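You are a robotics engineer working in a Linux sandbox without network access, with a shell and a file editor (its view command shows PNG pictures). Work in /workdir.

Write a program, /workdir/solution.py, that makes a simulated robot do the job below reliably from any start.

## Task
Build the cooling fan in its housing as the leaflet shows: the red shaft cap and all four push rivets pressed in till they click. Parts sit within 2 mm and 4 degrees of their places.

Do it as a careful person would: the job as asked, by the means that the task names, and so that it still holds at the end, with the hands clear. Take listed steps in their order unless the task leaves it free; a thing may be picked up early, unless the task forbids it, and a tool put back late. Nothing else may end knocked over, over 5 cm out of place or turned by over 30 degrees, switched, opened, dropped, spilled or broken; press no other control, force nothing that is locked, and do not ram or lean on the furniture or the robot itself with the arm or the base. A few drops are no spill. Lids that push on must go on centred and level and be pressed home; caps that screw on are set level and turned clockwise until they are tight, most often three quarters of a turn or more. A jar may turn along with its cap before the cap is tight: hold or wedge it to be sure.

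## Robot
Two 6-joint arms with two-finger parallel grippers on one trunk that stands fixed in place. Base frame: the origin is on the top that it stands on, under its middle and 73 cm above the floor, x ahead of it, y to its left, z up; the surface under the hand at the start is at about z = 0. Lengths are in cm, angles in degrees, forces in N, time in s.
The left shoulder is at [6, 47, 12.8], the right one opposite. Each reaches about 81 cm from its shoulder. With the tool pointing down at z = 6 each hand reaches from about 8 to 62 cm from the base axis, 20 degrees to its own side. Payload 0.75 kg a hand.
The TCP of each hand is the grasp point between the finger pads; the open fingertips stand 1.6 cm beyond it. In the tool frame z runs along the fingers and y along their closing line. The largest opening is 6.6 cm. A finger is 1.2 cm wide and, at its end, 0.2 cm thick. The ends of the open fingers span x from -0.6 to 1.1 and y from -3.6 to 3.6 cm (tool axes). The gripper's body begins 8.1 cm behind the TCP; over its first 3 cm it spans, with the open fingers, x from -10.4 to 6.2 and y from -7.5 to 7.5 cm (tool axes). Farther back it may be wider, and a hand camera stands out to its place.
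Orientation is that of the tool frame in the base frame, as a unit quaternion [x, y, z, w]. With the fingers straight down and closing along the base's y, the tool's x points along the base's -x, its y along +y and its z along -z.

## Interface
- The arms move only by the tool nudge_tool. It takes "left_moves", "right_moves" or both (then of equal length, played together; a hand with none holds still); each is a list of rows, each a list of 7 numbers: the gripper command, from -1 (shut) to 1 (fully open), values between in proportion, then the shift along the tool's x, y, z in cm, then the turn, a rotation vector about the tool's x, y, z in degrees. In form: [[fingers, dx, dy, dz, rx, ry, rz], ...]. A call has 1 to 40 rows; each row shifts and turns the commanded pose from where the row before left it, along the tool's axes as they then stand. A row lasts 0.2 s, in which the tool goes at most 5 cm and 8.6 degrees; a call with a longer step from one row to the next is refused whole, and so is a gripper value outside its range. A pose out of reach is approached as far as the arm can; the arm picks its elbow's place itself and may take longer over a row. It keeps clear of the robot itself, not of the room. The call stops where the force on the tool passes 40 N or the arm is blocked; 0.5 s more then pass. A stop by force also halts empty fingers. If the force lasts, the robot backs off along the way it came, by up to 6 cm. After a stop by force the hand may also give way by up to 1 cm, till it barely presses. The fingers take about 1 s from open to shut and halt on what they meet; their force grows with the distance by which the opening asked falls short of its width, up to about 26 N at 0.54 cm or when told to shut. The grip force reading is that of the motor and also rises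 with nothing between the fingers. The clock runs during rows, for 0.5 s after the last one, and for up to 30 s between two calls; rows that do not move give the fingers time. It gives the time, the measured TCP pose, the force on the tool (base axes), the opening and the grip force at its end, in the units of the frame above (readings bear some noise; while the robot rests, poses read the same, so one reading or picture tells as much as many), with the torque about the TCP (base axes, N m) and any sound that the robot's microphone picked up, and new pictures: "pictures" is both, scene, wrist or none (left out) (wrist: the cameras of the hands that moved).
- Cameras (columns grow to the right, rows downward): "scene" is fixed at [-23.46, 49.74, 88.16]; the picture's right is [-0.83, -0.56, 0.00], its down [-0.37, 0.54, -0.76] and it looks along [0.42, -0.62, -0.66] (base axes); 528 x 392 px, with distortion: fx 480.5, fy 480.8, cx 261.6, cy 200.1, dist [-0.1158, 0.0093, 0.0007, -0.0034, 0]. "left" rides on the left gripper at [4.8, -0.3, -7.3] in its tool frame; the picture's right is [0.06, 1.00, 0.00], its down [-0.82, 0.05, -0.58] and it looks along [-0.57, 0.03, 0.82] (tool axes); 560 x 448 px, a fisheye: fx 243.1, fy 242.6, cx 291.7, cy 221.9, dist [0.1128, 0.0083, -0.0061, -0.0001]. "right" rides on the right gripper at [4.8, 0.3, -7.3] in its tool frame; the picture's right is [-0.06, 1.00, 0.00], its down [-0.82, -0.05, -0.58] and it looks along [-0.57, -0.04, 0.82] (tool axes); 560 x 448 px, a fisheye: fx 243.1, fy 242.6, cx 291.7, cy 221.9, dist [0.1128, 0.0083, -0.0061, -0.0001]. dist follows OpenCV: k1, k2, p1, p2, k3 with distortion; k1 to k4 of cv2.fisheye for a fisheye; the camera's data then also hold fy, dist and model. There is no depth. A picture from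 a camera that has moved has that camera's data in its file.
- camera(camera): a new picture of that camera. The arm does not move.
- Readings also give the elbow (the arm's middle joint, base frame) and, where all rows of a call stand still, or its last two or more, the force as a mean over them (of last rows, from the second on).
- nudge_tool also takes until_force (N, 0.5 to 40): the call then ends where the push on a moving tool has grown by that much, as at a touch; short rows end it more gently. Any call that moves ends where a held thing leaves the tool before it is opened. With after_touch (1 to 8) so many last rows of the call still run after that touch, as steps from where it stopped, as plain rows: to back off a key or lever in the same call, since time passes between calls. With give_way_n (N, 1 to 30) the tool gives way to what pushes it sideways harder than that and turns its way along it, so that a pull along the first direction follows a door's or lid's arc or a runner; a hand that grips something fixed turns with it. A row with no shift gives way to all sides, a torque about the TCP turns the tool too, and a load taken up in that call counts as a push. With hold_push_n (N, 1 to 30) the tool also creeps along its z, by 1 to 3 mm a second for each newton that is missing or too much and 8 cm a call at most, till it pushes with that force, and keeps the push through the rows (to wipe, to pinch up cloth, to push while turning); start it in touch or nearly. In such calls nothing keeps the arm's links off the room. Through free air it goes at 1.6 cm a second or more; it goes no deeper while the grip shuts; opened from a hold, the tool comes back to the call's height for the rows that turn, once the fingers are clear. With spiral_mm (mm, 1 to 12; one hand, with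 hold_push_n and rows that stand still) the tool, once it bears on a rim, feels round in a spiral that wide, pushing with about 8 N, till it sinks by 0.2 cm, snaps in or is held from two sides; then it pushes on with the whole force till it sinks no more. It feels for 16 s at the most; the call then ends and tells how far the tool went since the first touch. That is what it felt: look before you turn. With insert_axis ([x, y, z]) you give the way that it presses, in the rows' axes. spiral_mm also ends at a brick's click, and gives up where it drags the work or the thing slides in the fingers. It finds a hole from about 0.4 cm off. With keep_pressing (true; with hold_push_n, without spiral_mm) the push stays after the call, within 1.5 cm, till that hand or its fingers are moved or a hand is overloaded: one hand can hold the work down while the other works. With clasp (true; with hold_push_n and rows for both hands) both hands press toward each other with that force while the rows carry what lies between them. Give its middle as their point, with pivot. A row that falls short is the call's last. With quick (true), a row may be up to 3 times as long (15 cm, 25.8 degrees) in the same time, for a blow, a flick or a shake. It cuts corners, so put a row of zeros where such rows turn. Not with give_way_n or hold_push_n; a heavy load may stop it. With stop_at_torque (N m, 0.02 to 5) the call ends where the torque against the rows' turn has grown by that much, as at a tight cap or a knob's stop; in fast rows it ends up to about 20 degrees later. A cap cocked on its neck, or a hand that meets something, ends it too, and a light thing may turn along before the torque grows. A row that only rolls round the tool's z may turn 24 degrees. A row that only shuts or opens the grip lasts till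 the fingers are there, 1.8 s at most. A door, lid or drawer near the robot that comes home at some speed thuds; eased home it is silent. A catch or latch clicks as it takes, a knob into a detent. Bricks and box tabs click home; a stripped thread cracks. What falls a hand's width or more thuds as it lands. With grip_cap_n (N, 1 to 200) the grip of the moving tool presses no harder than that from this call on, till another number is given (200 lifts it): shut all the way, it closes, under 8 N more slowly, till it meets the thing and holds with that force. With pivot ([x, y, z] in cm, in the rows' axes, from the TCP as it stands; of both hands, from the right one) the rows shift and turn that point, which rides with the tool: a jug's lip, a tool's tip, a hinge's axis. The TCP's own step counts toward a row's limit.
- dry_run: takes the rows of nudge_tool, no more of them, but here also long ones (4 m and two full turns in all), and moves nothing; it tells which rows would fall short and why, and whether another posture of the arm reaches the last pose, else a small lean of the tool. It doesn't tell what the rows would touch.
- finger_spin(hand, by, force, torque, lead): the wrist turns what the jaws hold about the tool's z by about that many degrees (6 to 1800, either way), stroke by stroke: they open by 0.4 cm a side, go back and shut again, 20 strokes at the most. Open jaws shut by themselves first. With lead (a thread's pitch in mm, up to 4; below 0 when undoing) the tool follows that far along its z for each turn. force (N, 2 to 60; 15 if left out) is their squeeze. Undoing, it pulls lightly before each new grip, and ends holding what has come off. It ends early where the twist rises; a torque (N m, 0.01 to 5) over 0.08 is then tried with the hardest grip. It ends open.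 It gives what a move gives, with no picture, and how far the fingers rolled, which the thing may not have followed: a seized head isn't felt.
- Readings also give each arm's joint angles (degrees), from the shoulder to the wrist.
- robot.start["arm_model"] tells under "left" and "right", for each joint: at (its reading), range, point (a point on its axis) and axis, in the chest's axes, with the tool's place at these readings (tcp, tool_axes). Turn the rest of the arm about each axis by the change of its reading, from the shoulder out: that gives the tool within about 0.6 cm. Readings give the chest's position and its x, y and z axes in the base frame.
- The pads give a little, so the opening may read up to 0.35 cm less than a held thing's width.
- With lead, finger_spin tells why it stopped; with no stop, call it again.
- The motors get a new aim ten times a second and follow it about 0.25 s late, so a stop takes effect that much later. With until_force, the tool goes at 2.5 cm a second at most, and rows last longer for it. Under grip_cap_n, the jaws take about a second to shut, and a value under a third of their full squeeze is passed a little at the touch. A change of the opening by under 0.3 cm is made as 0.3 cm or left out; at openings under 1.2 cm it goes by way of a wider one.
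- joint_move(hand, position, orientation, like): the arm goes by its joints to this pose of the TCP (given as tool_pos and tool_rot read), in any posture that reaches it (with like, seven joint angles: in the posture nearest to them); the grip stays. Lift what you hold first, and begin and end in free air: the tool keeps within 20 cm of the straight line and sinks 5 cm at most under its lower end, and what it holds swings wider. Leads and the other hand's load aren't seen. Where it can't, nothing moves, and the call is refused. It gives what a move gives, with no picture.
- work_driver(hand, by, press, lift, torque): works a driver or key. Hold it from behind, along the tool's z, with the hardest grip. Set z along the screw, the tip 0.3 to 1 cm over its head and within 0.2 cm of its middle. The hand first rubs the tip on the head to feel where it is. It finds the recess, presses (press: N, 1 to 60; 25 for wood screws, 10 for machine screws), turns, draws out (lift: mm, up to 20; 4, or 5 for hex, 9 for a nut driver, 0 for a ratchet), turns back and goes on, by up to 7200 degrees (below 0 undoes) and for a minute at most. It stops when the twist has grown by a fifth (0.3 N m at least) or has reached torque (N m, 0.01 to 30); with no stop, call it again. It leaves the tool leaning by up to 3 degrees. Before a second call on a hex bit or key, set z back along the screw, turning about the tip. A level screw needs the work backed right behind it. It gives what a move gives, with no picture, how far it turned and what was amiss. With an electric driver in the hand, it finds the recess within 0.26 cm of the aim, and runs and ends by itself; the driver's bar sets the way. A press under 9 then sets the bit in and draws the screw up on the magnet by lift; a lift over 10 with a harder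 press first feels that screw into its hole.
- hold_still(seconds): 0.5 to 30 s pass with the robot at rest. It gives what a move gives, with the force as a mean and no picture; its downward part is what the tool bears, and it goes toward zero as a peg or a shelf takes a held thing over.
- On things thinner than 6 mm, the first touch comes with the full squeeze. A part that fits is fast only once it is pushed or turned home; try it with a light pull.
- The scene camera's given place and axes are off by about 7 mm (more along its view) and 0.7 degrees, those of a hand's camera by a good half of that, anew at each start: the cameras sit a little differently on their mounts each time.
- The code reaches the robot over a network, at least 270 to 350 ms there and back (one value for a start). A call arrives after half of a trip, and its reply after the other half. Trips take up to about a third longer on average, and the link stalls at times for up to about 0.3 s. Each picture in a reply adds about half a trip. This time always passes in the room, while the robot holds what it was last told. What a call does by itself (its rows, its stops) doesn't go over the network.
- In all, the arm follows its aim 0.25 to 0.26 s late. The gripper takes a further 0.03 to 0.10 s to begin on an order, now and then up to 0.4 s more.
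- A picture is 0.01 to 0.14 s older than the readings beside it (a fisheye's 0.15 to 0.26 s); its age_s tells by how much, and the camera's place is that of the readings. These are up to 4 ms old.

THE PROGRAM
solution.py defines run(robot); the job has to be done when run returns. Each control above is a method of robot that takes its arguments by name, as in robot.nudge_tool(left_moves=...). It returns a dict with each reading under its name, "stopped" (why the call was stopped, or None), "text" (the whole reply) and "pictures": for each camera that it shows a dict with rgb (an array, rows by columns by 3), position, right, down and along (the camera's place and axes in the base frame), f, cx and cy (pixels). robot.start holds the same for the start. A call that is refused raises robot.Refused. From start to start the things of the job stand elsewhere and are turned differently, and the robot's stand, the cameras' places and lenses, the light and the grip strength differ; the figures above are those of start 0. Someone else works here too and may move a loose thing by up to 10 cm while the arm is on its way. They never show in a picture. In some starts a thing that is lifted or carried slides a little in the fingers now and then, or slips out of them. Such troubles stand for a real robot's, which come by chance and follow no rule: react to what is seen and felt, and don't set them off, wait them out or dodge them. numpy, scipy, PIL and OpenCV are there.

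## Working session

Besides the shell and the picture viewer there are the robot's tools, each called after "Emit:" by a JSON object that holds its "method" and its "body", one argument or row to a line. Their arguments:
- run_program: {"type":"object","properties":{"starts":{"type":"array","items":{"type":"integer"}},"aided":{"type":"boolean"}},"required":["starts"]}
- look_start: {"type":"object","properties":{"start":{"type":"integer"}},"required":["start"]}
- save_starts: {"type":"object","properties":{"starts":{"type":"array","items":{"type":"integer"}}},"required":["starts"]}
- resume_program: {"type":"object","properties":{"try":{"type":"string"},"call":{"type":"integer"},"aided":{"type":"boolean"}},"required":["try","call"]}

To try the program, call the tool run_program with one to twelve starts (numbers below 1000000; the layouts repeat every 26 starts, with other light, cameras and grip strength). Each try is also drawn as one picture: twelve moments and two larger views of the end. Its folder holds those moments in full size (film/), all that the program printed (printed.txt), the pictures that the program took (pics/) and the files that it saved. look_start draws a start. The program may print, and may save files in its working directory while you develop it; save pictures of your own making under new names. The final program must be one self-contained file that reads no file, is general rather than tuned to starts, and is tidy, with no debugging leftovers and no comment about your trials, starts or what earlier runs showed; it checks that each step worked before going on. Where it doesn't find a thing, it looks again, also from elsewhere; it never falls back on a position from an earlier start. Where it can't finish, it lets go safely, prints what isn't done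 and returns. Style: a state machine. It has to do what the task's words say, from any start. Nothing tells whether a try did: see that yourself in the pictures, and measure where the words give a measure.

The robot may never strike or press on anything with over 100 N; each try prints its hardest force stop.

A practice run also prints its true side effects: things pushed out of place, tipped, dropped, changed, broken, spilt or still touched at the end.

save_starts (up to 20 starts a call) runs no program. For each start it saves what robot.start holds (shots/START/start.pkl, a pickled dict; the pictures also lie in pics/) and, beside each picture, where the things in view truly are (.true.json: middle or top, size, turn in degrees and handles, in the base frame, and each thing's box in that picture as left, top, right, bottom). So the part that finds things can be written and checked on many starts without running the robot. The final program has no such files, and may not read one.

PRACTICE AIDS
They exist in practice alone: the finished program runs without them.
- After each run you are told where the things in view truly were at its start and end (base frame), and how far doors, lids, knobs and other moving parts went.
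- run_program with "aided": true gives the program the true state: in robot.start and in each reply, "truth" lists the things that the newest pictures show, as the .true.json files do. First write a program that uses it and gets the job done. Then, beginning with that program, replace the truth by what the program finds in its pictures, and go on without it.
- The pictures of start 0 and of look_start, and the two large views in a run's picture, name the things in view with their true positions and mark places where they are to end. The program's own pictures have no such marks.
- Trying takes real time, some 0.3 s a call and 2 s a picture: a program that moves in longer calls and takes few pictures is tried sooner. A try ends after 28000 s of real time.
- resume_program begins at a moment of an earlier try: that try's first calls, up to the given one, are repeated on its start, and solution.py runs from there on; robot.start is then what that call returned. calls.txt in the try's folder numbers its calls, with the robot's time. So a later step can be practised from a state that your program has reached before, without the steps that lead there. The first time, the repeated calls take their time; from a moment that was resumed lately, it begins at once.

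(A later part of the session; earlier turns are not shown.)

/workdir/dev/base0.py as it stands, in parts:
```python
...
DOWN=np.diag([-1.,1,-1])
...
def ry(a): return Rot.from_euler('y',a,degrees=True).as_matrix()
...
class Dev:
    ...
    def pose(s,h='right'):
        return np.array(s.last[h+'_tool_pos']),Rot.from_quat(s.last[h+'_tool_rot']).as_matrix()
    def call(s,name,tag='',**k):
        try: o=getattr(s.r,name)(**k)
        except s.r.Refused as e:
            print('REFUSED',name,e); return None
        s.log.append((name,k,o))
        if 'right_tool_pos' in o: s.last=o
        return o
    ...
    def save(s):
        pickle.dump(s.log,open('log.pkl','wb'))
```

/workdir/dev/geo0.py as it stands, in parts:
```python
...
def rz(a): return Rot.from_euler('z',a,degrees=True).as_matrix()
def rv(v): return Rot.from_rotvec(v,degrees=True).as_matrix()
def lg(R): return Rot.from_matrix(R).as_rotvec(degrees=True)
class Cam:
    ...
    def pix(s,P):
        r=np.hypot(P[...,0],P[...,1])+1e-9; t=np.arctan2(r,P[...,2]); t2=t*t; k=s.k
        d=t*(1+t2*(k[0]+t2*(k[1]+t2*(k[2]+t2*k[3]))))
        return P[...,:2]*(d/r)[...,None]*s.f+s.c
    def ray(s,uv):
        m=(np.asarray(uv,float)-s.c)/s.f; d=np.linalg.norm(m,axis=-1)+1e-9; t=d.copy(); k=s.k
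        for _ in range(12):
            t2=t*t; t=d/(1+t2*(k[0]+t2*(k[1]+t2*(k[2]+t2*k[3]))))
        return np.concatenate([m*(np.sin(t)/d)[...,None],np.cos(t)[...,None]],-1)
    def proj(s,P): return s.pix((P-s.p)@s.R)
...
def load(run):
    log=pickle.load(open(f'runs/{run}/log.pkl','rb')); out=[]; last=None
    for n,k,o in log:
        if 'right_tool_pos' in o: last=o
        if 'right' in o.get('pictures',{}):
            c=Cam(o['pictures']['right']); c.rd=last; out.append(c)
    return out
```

View /tmp/a.png

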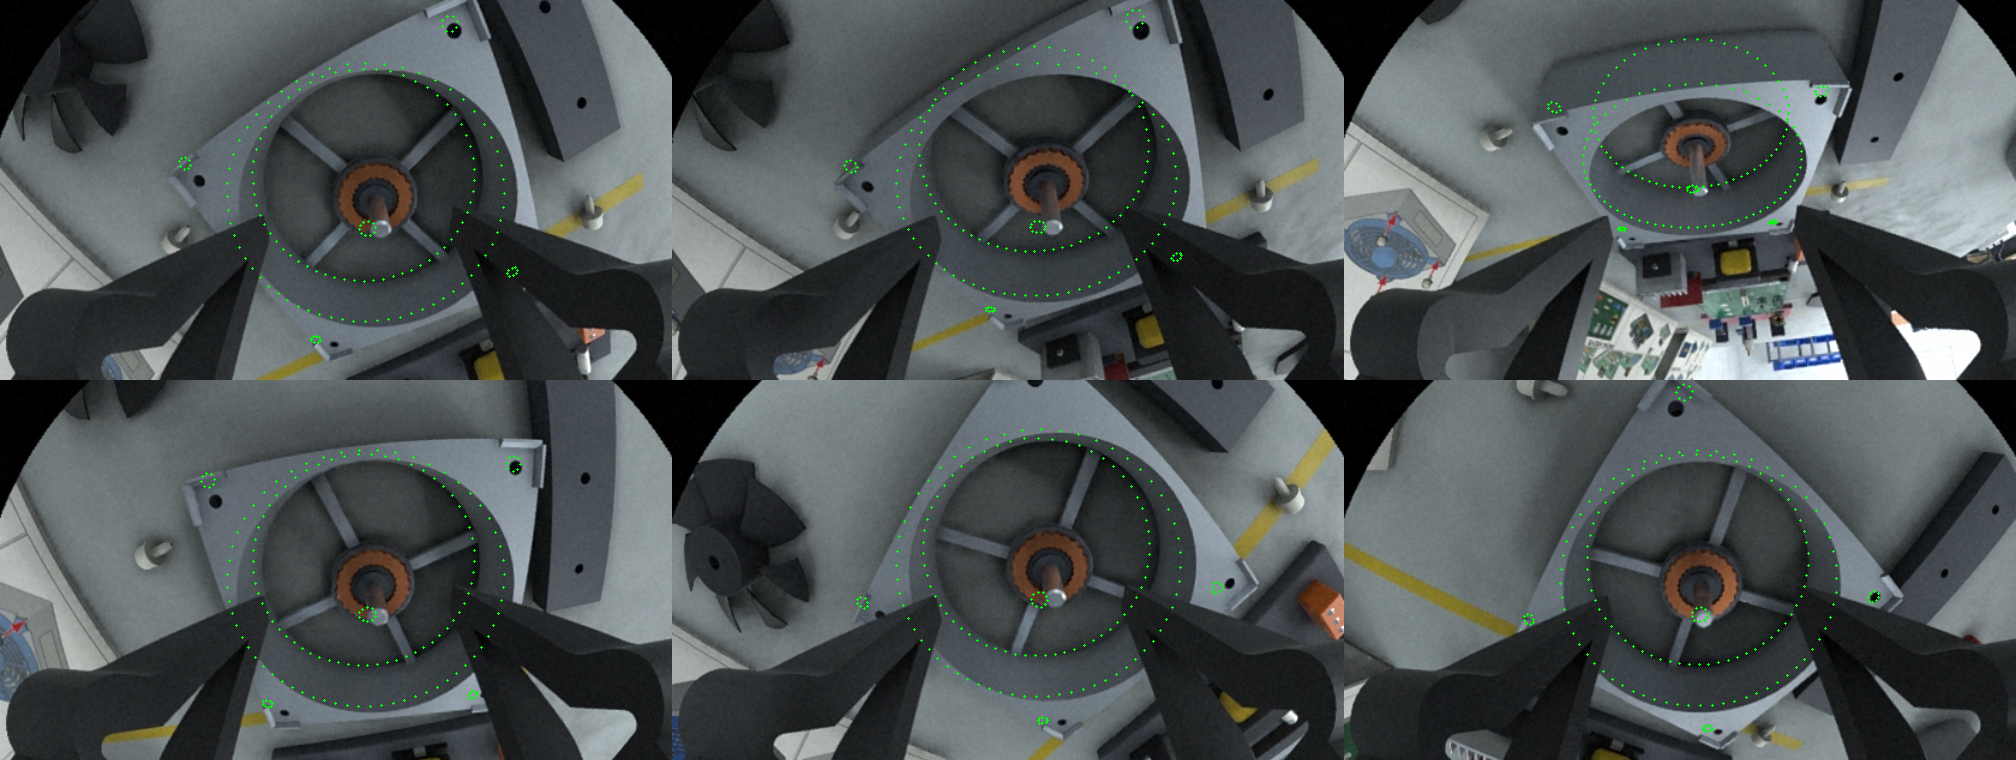

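```bash
cd /workdir; cat > dev/shape0.py <<'E'
import sys; sys.path.insert(0,'dev')
from geo0 import *
def circ(c,r,z,n=60,pol=0,ch=0,a0=0,a1=360):
    a=np.radians(a0+(a1-a0)*(np.arange(n)+.5)/n); d=np.c_[np.cos(a),np.sin(a),0*a]
    return np.c_[d*r+[c[0],c[1],z], np.c_[d[:,1],-d[:,0],0*a], np.full(n,pol), np.full(n,ch)]
def line(a,b,n,pol=0,ch=0):
    a=np.array(a,float);b=np.array(b,float);t=((np.arange(n)+.5)/n)[:,None]
    return np.c_[a+(b-a)*t,np.tile((a-b)/np.linalg.norm(b-a),(n,1)),np.full(n,pol),np.full(n,ch)]
def four(E):
    out=[]
    for k in range(4):
        R=rz(90*k); out.append(np.c_[E[:,:3]@R.T,E[:,3:6]@R.T,E[:,6:]])
    return np.vstack(out)
def chans(c):
    f=cv2.GaussianBlur(c.rgb.astype(np.float32),(0,0),0.7)+8
    L=np.log(f); g=np.log(f.mean(2))
    return [g,L[...,2]-L[...,0],L[...,0]-L[...,1]]
def fmask(c):
    m=np.zeros((448,560),np.uint8)
    cv2.fillPoly(m,[np.array([(0,250),(218,172),(232,195),(180,400),(160,448),(0,448)]),np.array([(560,205),(372,162),(368,190),(450,400),(460,448),(560,448)])],1)
    yy,xx=np.mgrid[:448,:560]; m[np.hypot(xx-c.c[0],yy-c.c[1])>285]=1; m[:3]=1;m[-3:]=1;m[:,:3]=1;m[:,-3:]=1
    return m
def search(c,E,R,t,rng):
    P=E[:,:3]@R.T+t; u=c.pix(P); u2=c.pix(P+0.01*E[:,3:6]@R.T); d=u2-u; d/=np.linalg.norm(d,axis=1)[:,None]+1e-12
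    n=np.c_[-d[:,1],d[:,0]]*-1
    s=np.arange(-rng-1,rng+1.01,.5)
    prof=np.zeros((len(E),len(s)))
    for o in (-1,0,1):
        q=u[:,None]+n[:,None]*s[None,:,None]+o*d[:,None]
        for k,ch in enumerate(c.ch):
            m=E[:,7]==k
            if m.any(): prof[m]+=ndi.map_coordinates(ch,[q[m,:,1],q[m,:,0]],order=1,mode='nearest')/3
    g=prof[:,2:]-prof[:,:-2]; s=s[1:-1]
    g=np.where(E[:,6:7]==0,abs(g),g*E[:,6:7])
    pk=(g[:,1:-1]>=g[:,2:])&(g[:,1:-1]>g[:,:-2])
    sc=np.where(pk,np.minimum(g[:,1:-1],0.1)*np.exp(-.5*(s[1:-1]/rng)**2),0); i=sc.argmax(1)+1; a=np.arange(len(E))
    y0,y1,y2=g[a,i-1],g[a,i],g[a,i+1]; off=s[i]+.25*(y0-y2)/np.minimum(y0-2*y1+y2,-1e-9)
    ui=np.clip(np.round(u).astype(int),0,[559,447])
    ok=(sc.max(1)>0.015)&(c.mask[ui[:,1],ui[:,0]]==0)
    return u+n*np.clip(off,-rng-1,rng+1)[:,None],n,ok
def joint(cs,poses,model,sh,fixed,rngs=(6,4,3,2,2),vis=None):
    names=[k for k in sh if k not in fixed]
    for rng in rngs:
        E=model(sh); obs=[]
        for c,(R,t) in zip(cs,poses):
            q,n,ok=search(c,E,R,t,rng)
            if vis: ok&=vis(sh,E,-R.T@t)
            obs.append((q,n,ok))
        def res(x):
            s2=dict(sh); s2.update({k:sh[k]+x[i] for i,k in enumerate(names)}); E=model(s2); r=[x[:len(names)]*1.0]
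            for j,(c,(R,t),(q,n,ok)) in enumerate(zip(cs,poses,obs)):
                y=x[len(names)+6*j:][:6]
                r.append(((c.pix(E[ok,:3]@(R@rv(y[:3])).T+t+y[3:])-q[ok])*n[ok]).sum(1)); r.append(y*[.3,.3,.3,.5,.5,.5])
            return np.concatenate(r)
        o=least_squares(res,np.zeros(len(names)+6*len(cs)),loss='cauchy',f_scale=rng/4,max_nfev=12); x=o.x
        sh=dict(sh); sh.update({k:sh[k]+x[i] for i,k in enumerate(names)})
        poses=[(R@rv(x[len(names)+6*j:][:3]),t+x[len(names)+6*j+3:][:3]) for j,(R,t) in enumerate(poses)]
    print({k:round(float(v),3) for k,v in sh.items()},'med',np.median(abs(o.fun)))
    return sh,poses,obs
def draw(cs,poses,E,obs,fn,crop=(70,0,510,330),sc=1.5,cols=3):
    ims=[]
    for c,(R,t),ob in zip(cs,poses,obs):
        im=cv2.resize((255*(c.rgb[:,:,::-1]/255.)**.75).astype(np.uint8),None,fx=sc,fy=sc,interpolation=cv2.INTER_CUBIC)
        for u,ok in zip(c.pix(E[:,:3]@R.T+t),ob[2]):
            x,y=np.round((u+.5)*sc-.5).astype(int)
            if 0<=x<im.shape[1] and 0<=y<im.shape[0]: im[y:y+2,x:x+2]=(0,255,0) if ok else (0,0,255)
        ims.append(im[int(crop[1]*sc):int(crop[3]*sc),int(crop[0]*sc):int(crop[2]*sc)])
    while len(ims)%cols: ims.append(ims[0]*0)
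    cv2.imwrite(fn,np.vstack([np.hstack(ims[i:i+cols]) for i in range(0,len(ims),cols)]))
def prep(cs):
    for c in cs: c.ch=chans(c); c.mask=fmask(c)
    return cs
def report(cs,poses,Ro,po):
    for c,(R,t) in zip(cs,poses):
        Rc=Ro@R.T; pc=po-Rc@t
        p=np.array(c.rd['right_tool_pos']); tip=pc+Rc@c.R.T@(p-c.p)
        print('rot',lg(Rc@c.R.T),'cam',pc-c.p,'tcp',tip-p,c.rd['right_joint angles'])
E
cat > /tmp/t2.py <<'E'
import sys; sys.path.insert(0,'dev')
from shape0 import *
al=prep(load('005_start0'))
cs=[al[i] for i in [12,13,14,15,16,17,18,19,20]]
H=np.array([29.7,-3.3,0]);Rh=rz(82)
def model(s):
    return np.vstack([circ((0,0),s['rb'],s['H'],90,1),circ((0,0),s['rb'],s['z0'],60,0),circ((0,0),s['rs'],s['zs'],12,0),circ((0,0),s['ro'],s['zo'],30,-1,2),
      four(np.vstack([circ((s['a'],s['a']),s['rh'],s['H'],10,1),line((s['w'],-4.3,s['H']),(s['w'],4.3,s['H']),16),line((s['w'],-5.5,0),(s['w'],5.5,0),16)]))])
def vis(s,E,c):
    ok=np.ones(len(E),bool); low=E[:,2]<s['H']-.5
    q=E[:,:3]+(c-E[:,:3])*((s['H']-E[:,2])/(c[2]-E[:,2]))[:,None]
    r=np.hypot(E[:,0],E[:,1])
    ok[low&(r<5.9)]=(np.hypot(q[:,0],q[:,1])<s['rb']-.15)[low&(r<5.9)]
    ok[low&(r>5.9)]=(abs(q[:,:2]).max(1)>s['w']+.2)[low&(r>5.9)]
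    return ok
sh=dict(rb=5.6,H=3.2,z0=0,rs=.27,zs=4.2,ro=1.6,zo=.8,a=5.25,rh=.25,w=6.2)
poses=[]
for c in cs:
    R=c.R.T@Rh;t=c.R.T@(H-c.p)
    m=ndi.binary_closing(c.ch[2]>0.25,iterations=2)&(c.mask==0); lab,n=ndi.label(m); u0=c.proj(H+[0,0,.8])
    k=max(range(1,n+1),key=lambda k:(lab==k).sum()*(np.linalg.norm(np.argwhere(lab==k).mean(0)[::-1]-u0)<40)); pts=np.argwhere(lab==k)[:,::-1]
    u=(pts.min(0)+pts.max(0))/2; Q=rv(np.degrees(np.cross(c.ray(u0),c.ray(u)))); poses.append((Q@R,Q@t))
sh,poses,obs=joint(cs,poses,model,sh,list(sh),(10,8,6,5),vis)
sh,poses,obs=joint(cs,poses,model,sh,['z0','w'],(6,5,4,3,3,2,2),vis)
draw([cs[i] for i in(0,1,3,4,7,8)],[poses[i] for i in(0,1,3,4,7,8)],model(sh),[obs[i] for i in(0,1,3,4,7,8)],'/tmp/a.png')
report(cs,poses,Rh,H)
pickle.dump((sh,poses),open('/tmp/h.pkl','wb'))
E
time python3 /tmp/t2.py
```

```text
{'rb': 5.6, 'H': 3.2, 'z0': 0.0, 'rs': 0.27, 'zs': 4.2, 'ro': 1.6, 'zo': 0.8, 'a': 5.25, 'rh': 0.25, 'w': 6.2} med 0.9097825250514604
{'rb': 5.718, 'H': 3.755, 'z0': 0.0, 'rs': 0.306, 'zs': 4.165, 'ro': 1.854, 'zo': 0.813, 'a': 5.241, 'rh': 0.202, 'w': 6.2} med 0.1638035432238955
rot [ 0.37  0.1  -3.31] cam [ 0.03 -0.52  0.35] tcp [ 0.23 -0.63  0.37] [61.2, 31.9, 0.0, 74.7, -0.7, 74.4, 1.2]
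rot [ 0.63  0.83 -3.21] cam [ 0.02 -0.59  0.25] tcp [ 0.22 -0.73  0.25] [61.4, 21.9, 0.0, 92.3, -1.8, 52.6, 2.4]
rot [ 1.22  1.68 -2.75] cam [-0.07 -0.65  0.08] tcp [ 0.16 -0.79  0.1 ] [61.6, 7.3, 0.0, 115.5, -4.5, 23.8, 4.8]
rot [ 0.58  2.14 -2.76] cam [-0.05 -0.66  0.08] tcp [ 0.2 -0.7  0.1] [53.1, 7.4, 0.0, 113.7, 30.3, 31.7, -51.6]
rot [ 0.47  0.39 -3.34] cam [ 0.11 -0.55  0.34] tcp [ 0.32 -0.55  0.37] [61.2, 32.0, 0.0, 74.7, -1.0, 74.2, -20.5]
rot [ 0.15  0.03 -3.33] cam [-0.02 -0.45  0.37] tcp [ 0.11 -0.66  0.37] [61.2, 32.4, 0.0, 74.1, -0.8, 74.5, 24.2]
rot [-0.05 -0.17 -3.31] cam [-0.06 -0.35  0.36] tcp [-0.07 -0.63  0.37] [61.2, 32.4, 0.0, 73.9, -1.0, 74.7, 61.3]
rot [ 0.33  0.91 -3.32] cam [ 0.29 -0.54  0.29] tcp [ 0.4  -0.35  0.35] [61.3, 32.5, 0.0, 73.9, -0.8, 74.5, -65.0]
rot [ 0.26  0.17 -3.36] cam [ 0.05 -0.51  0.33] tcp [ 0.25 -0.64  0.34] [65.0, 21.9, 0.0, 93.5, -0.9, 65.8, 5.5]
real	0m5.816s
user	0m10.541s
sys	0m0.132s
```

View /tmp/a.png

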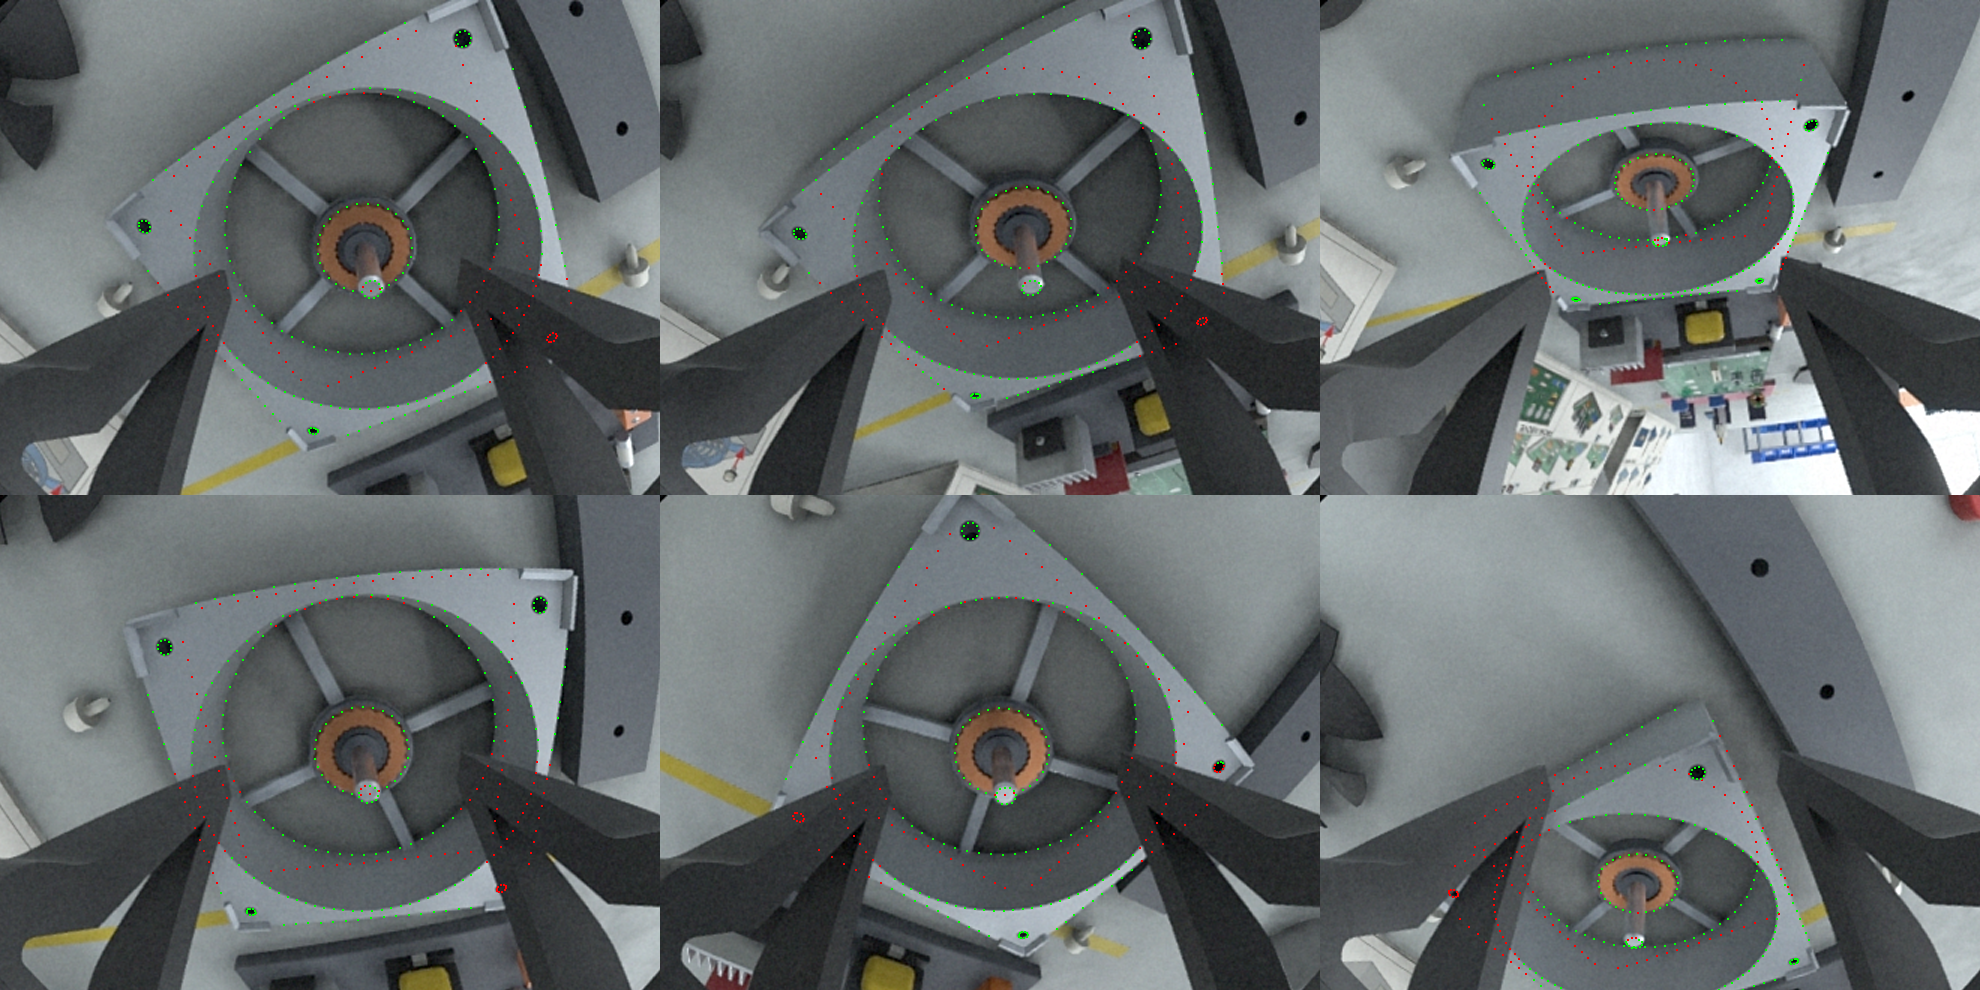

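```bash
cd /workdir; cat > /tmp/t3.py <<'E'
import sys; sys.path.insert(0,'dev')
from shape0 import *
al=prep(load('005_start0'))
cs=[al[i] for i in [1,2,3,4,5,6]]
H=np.array([31.7,-41.8,0]);Rh=rz(-52)
def model(s):
    e=np.array([1,1,0])/2**.5; f=np.array([-1,1,0])/2**.5; z=np.array([0,0,s['ze']])
    tip=e*s['tip']+z; A=e*s['sh']+f*s['sw']+z; B=e*s['sh']-f*s['sw']+z; A0=e*6+f*s['bw']+z;B0=e*6-f*s['bw']+z
    return np.vstack([circ((0,0),s['ro'],s['H'],64,0,0),circ((0,0),s['ro'],s['z0'],48,-1,1),circ((0,0),s['rk'],s['zk'],24,-1),circ((0,0),s['ri'],s['H'],64,1),
      four(np.vstack([circ((s['a'],s['a']),s['rh'],s['ze'],10,1,1),line(tip,A,5,-1,1),line(B,tip,5,-1,1),line(A,A0,5,-1,1),line(B0,B,5,-1,1)]))])
def vis(s,E,c):
    ok=np.ones(len(E),bool); low=E[:,2]<s['H']-.5
    q=E[:,:3]+(c-E[:,:3])*((s['H']-E[:,2])/(c[2]-E[:,2]))[:,None]
    ok[low]=(np.hypot(q[:,0],q[:,1])>s['ro']+.1)[low]
    return ok
sh=dict(ro=5.7,ri=5.4,H=1.4,z0=0,rk=1.5,zk=2.7,a=5.25,rh=.25,ze=.25,tip=8.34,sh=7.45,sw=.88,bw=.6)
poses=[]
for c in cs:
    R=c.R.T@rz(3.3)@Rh;t=c.R.T@(H-c.p)
    best=None;E=model(sh)
    m=(c.ch[1]>0.45)&(c.mask==0); dt=ndi.distance_transform_edt(m); u0=c.proj(H+[0,0,2.3]); yy,xx=np.mgrid[:448,:560]; dt[np.hypot(xx-u0[0],yy-u0[1])>40]=0
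    br=cv2.GaussianBlur((c.rgb[...,2].astype(float)-c.rgb[...,0]),(0,0),14); br[np.hypot(xx-u0[0],yy-u0[1])>40]=0
    u=np.array(np.unravel_index(br.argmax(),br.shape)[::-1],float); print(u-u0)
    Q=rv(np.degrees(np.cross(c.ray(u0),c.ray(u)))); poses.append((Q@R,Q@t))
sh,poses,obs=joint(cs,poses,model,sh,list(sh),(10,8,6,5),vis)
sh,poses,obs=joint(cs,poses,model,sh,['z0','a'],(5,4,3,3,2,2),vis)
draw(cs,poses,model(sh),obs,'/tmp/a.png',crop=(110,0,470,290),sc=1.7)
report(cs,poses,Rh,H)
E
time python3 /tmp/t3.py
```

```text
[11.8  -1.67]
[13.9 -4.5]
[14.26  2.51]
[8.8  2.86]
[9.43 9.08]
[2.65 5.05]
{'ro': 5.7, 'ri': 5.4, 'H': 1.4, 'z0': 0.0, 'rk': 1.5, 'zk': 2.7, 'a': 5.25, 'rh': 0.25, 'ze': 0.25, 'tip': 8.34, 'sh': 7.45, 'sw': 0.88, 'bw': 0.6} med 0.8091619285815316
{'ro': 5.703, 'ri': 5.423, 'H': 1.323, 'z0': 0.0, 'rk': 1.69, 'zk': 2.518, 'a': 5.25, 'rh': 0.167, 'ze': 0.323, 'tip': 8.4, 'sh': 7.449, 'sw': 0.947, 'bw': 0.722} med 0.30748775970692577
rot [ 0.23 -0.05 -2.95] cam [-0.25 -0.2   0.09] tcp [-0.22 -0.42  0.09] [11.3, -7.2, 0.0, 133.8, -0.4, 52.7, 1.5]
rot [-2.83 -2.95 -3.45] cam [-0.9   0.55  0.07] tcp [-0.58 -0.13  0.38] [11.5, -18.3, 0.0, 144.9, -1.1, 38.7, 2.6]
rot [-0.44 -1.41 -3.11] cam [-0.76  0.19 -0.12] tcp [-0.63 -0.27  0.08] [12.9, -36.7, 0.0, 161.3, -5.3, 20.5, 7.4]
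rot [ 2.27  0.88 -2.16] cam [-0.23 -0.24 -0.26] tcp [-0.1  -0.36 -0.17] [-17.1, -27.5, 0.0, 156.9, 48.3, 40.5, -92.2]
rot [ 0.54 -0.09 -2.93] cam [-0.18 -0.33  0.03] tcp [ 0.01 -0.42  0.06] [11.1, -7.0, 0.0, 134.7, -0.2, 52.2, -43.5]
rot [ 0.69  0.78 -2.88] cam [ 0.07 -0.38  0.02] tcp [ 0.21 -0.27  0.09] [11.2, -6.8, 0.0, 134.5, -0.6, 52.4, -87.7]
real	0m4.238s
user	0m7.532s
sys	0m0.159s
```

View /tmp/a.png

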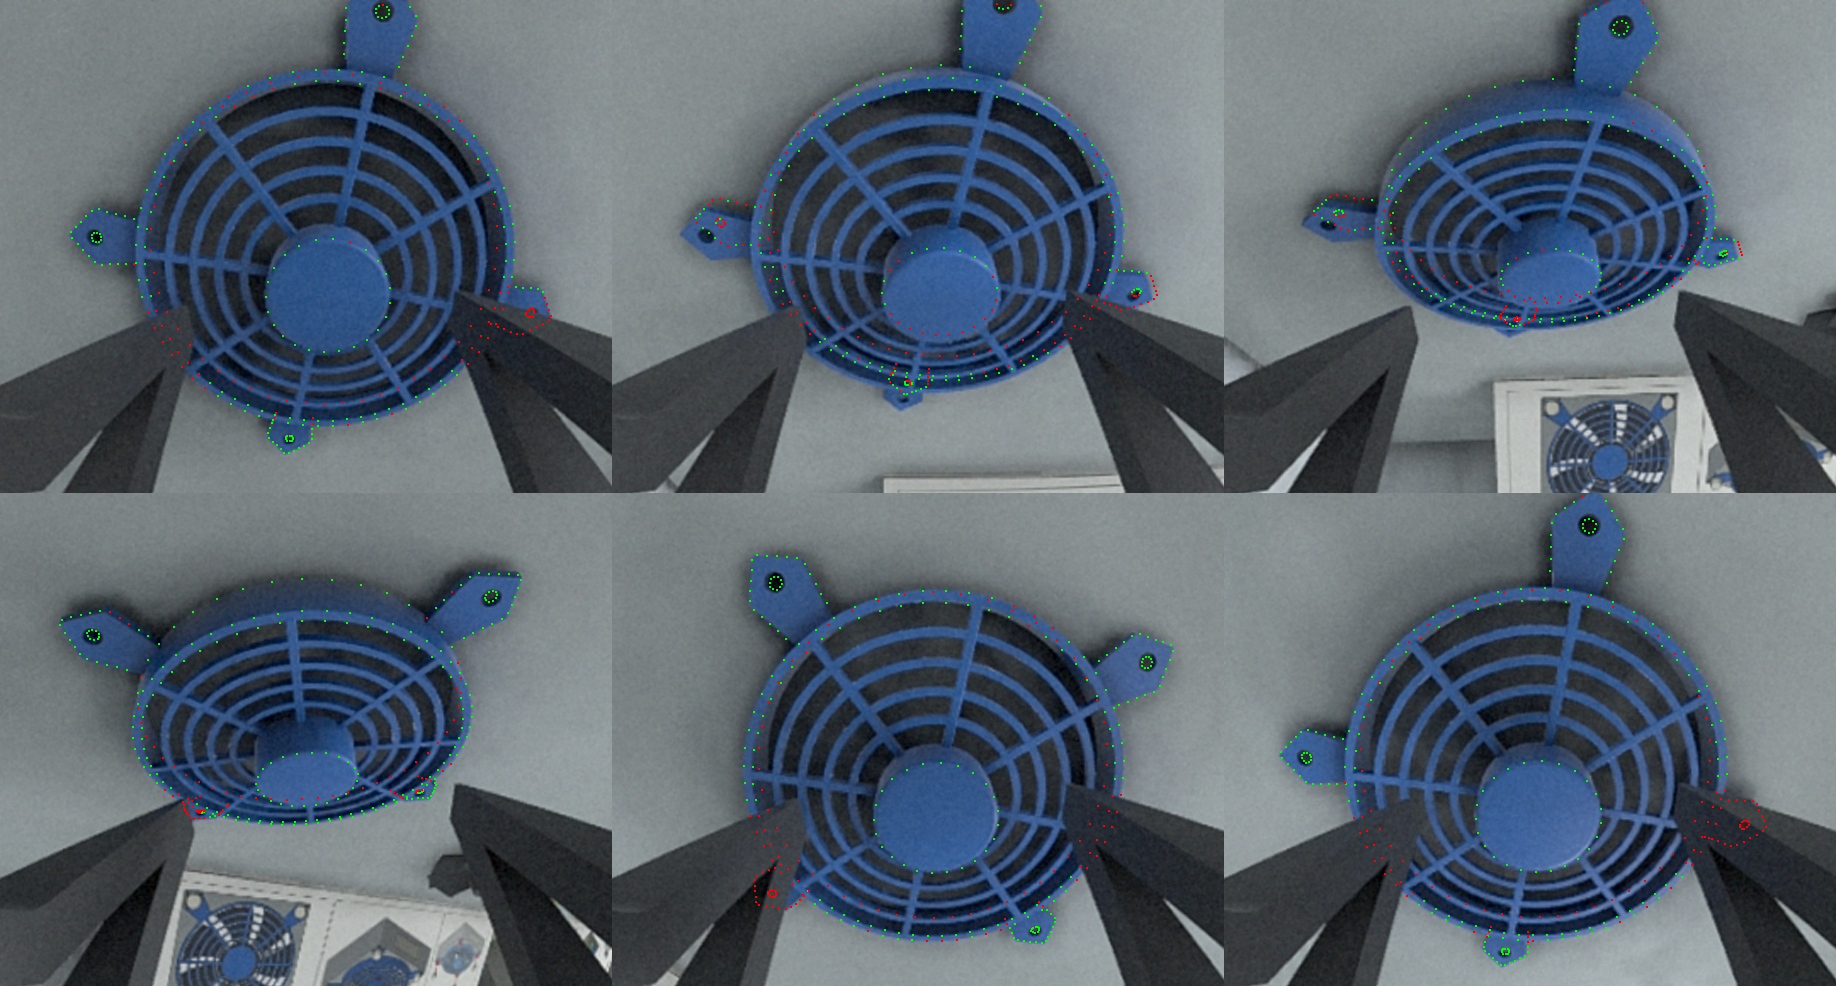

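```bash
cd /workdir; cat >> dev/base0.py <<'E'
    def init(s):
        s.cmd={h:s.pose(h) for h in('left','right')}; s.track=[]
    def go2(s,p,R,h='right',g=None,step=3,ang=6,pad=0,say=True,**k):
        if g is not None: s.grip[h]=g
        p=np.array(p,float)
        rows=s.rows(*s.cmd[h],p,R,s.grip[h],step,ang)+[[s.grip[h],0,0,0,0,0,0]]*pad
        o=s.call('nudge_tool',**{h+'_moves':rows},pictures='none',**k); s.cmd[h]=(p,R)
        p1,R1=s.pose(h); o['cmd']=(h,p,R); o.pop('truth',None)
        if say: print('go',p,'err',p1-p,Rot.from_matrix(R1@R.T).as_rotvec(degrees=True),o['stopped'],[l for l in o['text'].split('\n') if 'short' in l])
        return o
E
cat dev/base0.py > solution.py; cat >> solution.py <<'E'
def run(robot):
    d=Dev(robot); d.init()
    T={t['name']:t for t in robot.start['truth']}
    h=np.array(T['fan housing']['centre'])*[1,1,0]
    first=abs(h[0]-29.7)<.01
    rng=np.random.default_rng(1)
    d.go2([30,-25,18],rz(30)@DOWN)
    if first:
        for phi in (-90,-60,-30,0,20):
            for yaw in (-90,-45,0,45,90,135,180,225):
                u=rz(phi)@[1,0,0]; R=rz(yaw)@DOWN
                p0,R0=d.cmd['right']; a=u*24+[0,0,8]; b=u*24+[0,0,2]; c=u*2+[0,0,2]
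                rows=[[1]+list(R0.T@(a-p0))+[0,0,-(yaw-30)],[1]+list(R.T@(b-a))+[0,0,0],[1]+list(R.T@(c-b))+[0,0,0]]
                o=d.call('dry_run',right_moves=[[float(v) for v in r] for r in rows]); print('DRY',phi,yaw,o['text'][:200]); o.pop('truth',None)
        d.go2([28,-8,16],rz(0)@DOWN,g=-0.6)
        d.go2([30,25,24],rz(0)@DOWN,h='left')
        RL=rz(-90)@ry(-50)@DOWN
        d.go2([28,5,17],RL,h='left'); d.call('camera',camera='left'); d.call('camera',camera='right')
        d.go2([28,-2,15],RL,h='left'); d.call('camera',camera='left')
        d.go2([28,5,17],RL,h='left')
        d.go2([28,-8,16],rz(90)@DOWN,g=-0.6); d.call('camera',camera='left')
        d.go2([28,-2,15],RL,h='left'); d.call('camera',camera='left');d.call('camera',camera='right')
        d.go2([28,5,17],RL,h='left')
        d.go2([30,25,24],rz(0)@DOWN,h='left')
    d.go2([35,40,24],rz(0)@DOWN,h='left')
    for g in (-1,-0.5,0,0.5,1):
        d.go2([25,-25,14],rz(40)@DOWN,g=g,pad=4); d.call('camera',camera='right')
    def look(off,yaw,tilt,z,roll=0):
        R=rz(yaw)@ry(-tilt)@DOWN@rz(roll)
        d.go2(h+[off[0],off[1],z],R); d.call('camera',camera='right')
    look((0,0),55,0,14); look((0,0),55,0,9); look((0,0),55,0,20);look((-8,-10),55,0,14);look((-5,-20),55,10,14);look((-14,-12),45,20,12);look((-10,0),20,10,12)
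    look((0,0),0,0,10);look((0,0),-45,0,10);look((0,0),55,0,10);look((0,0),110,0,10);look((0,0),160,0,10);look((0,0),200,0,10)
    look((0,0),200,-25,10);look((-3,-3),200,-40,8);look((-3,-3),170,-40,8);look((0,0),120,0,12);look((-3,-3),55,35,9);look((0,-5),90,35,9);look((-5,0),20,35,9)
    look((0,0),55,0,12)
    p0,R0=d.cmd['right']
    for k in range(3):
        for sg in (1,-1):
            e=np.zeros(3);e[k]=3*sg
            d.go2(p0+e,R0); d.go2(p0,R0); d.call('camera',camera='right')
    for i in range(60):
        p,R=d.cmd['right']; s=rng.choice([.1,.3,1.])
        d.go2(p+(p0-p)*.2+rng.normal(size=3)*s,rv_(rng.normal(size=3)*s)@R0,say=False)
        if i%10==0: d.call('hold_still',seconds=2).pop('truth',None)
    d.save()
def rv_(v): return Rot.from_rotvec(v,degrees=True).as_matrix()
E
```

```text
(no output)
```

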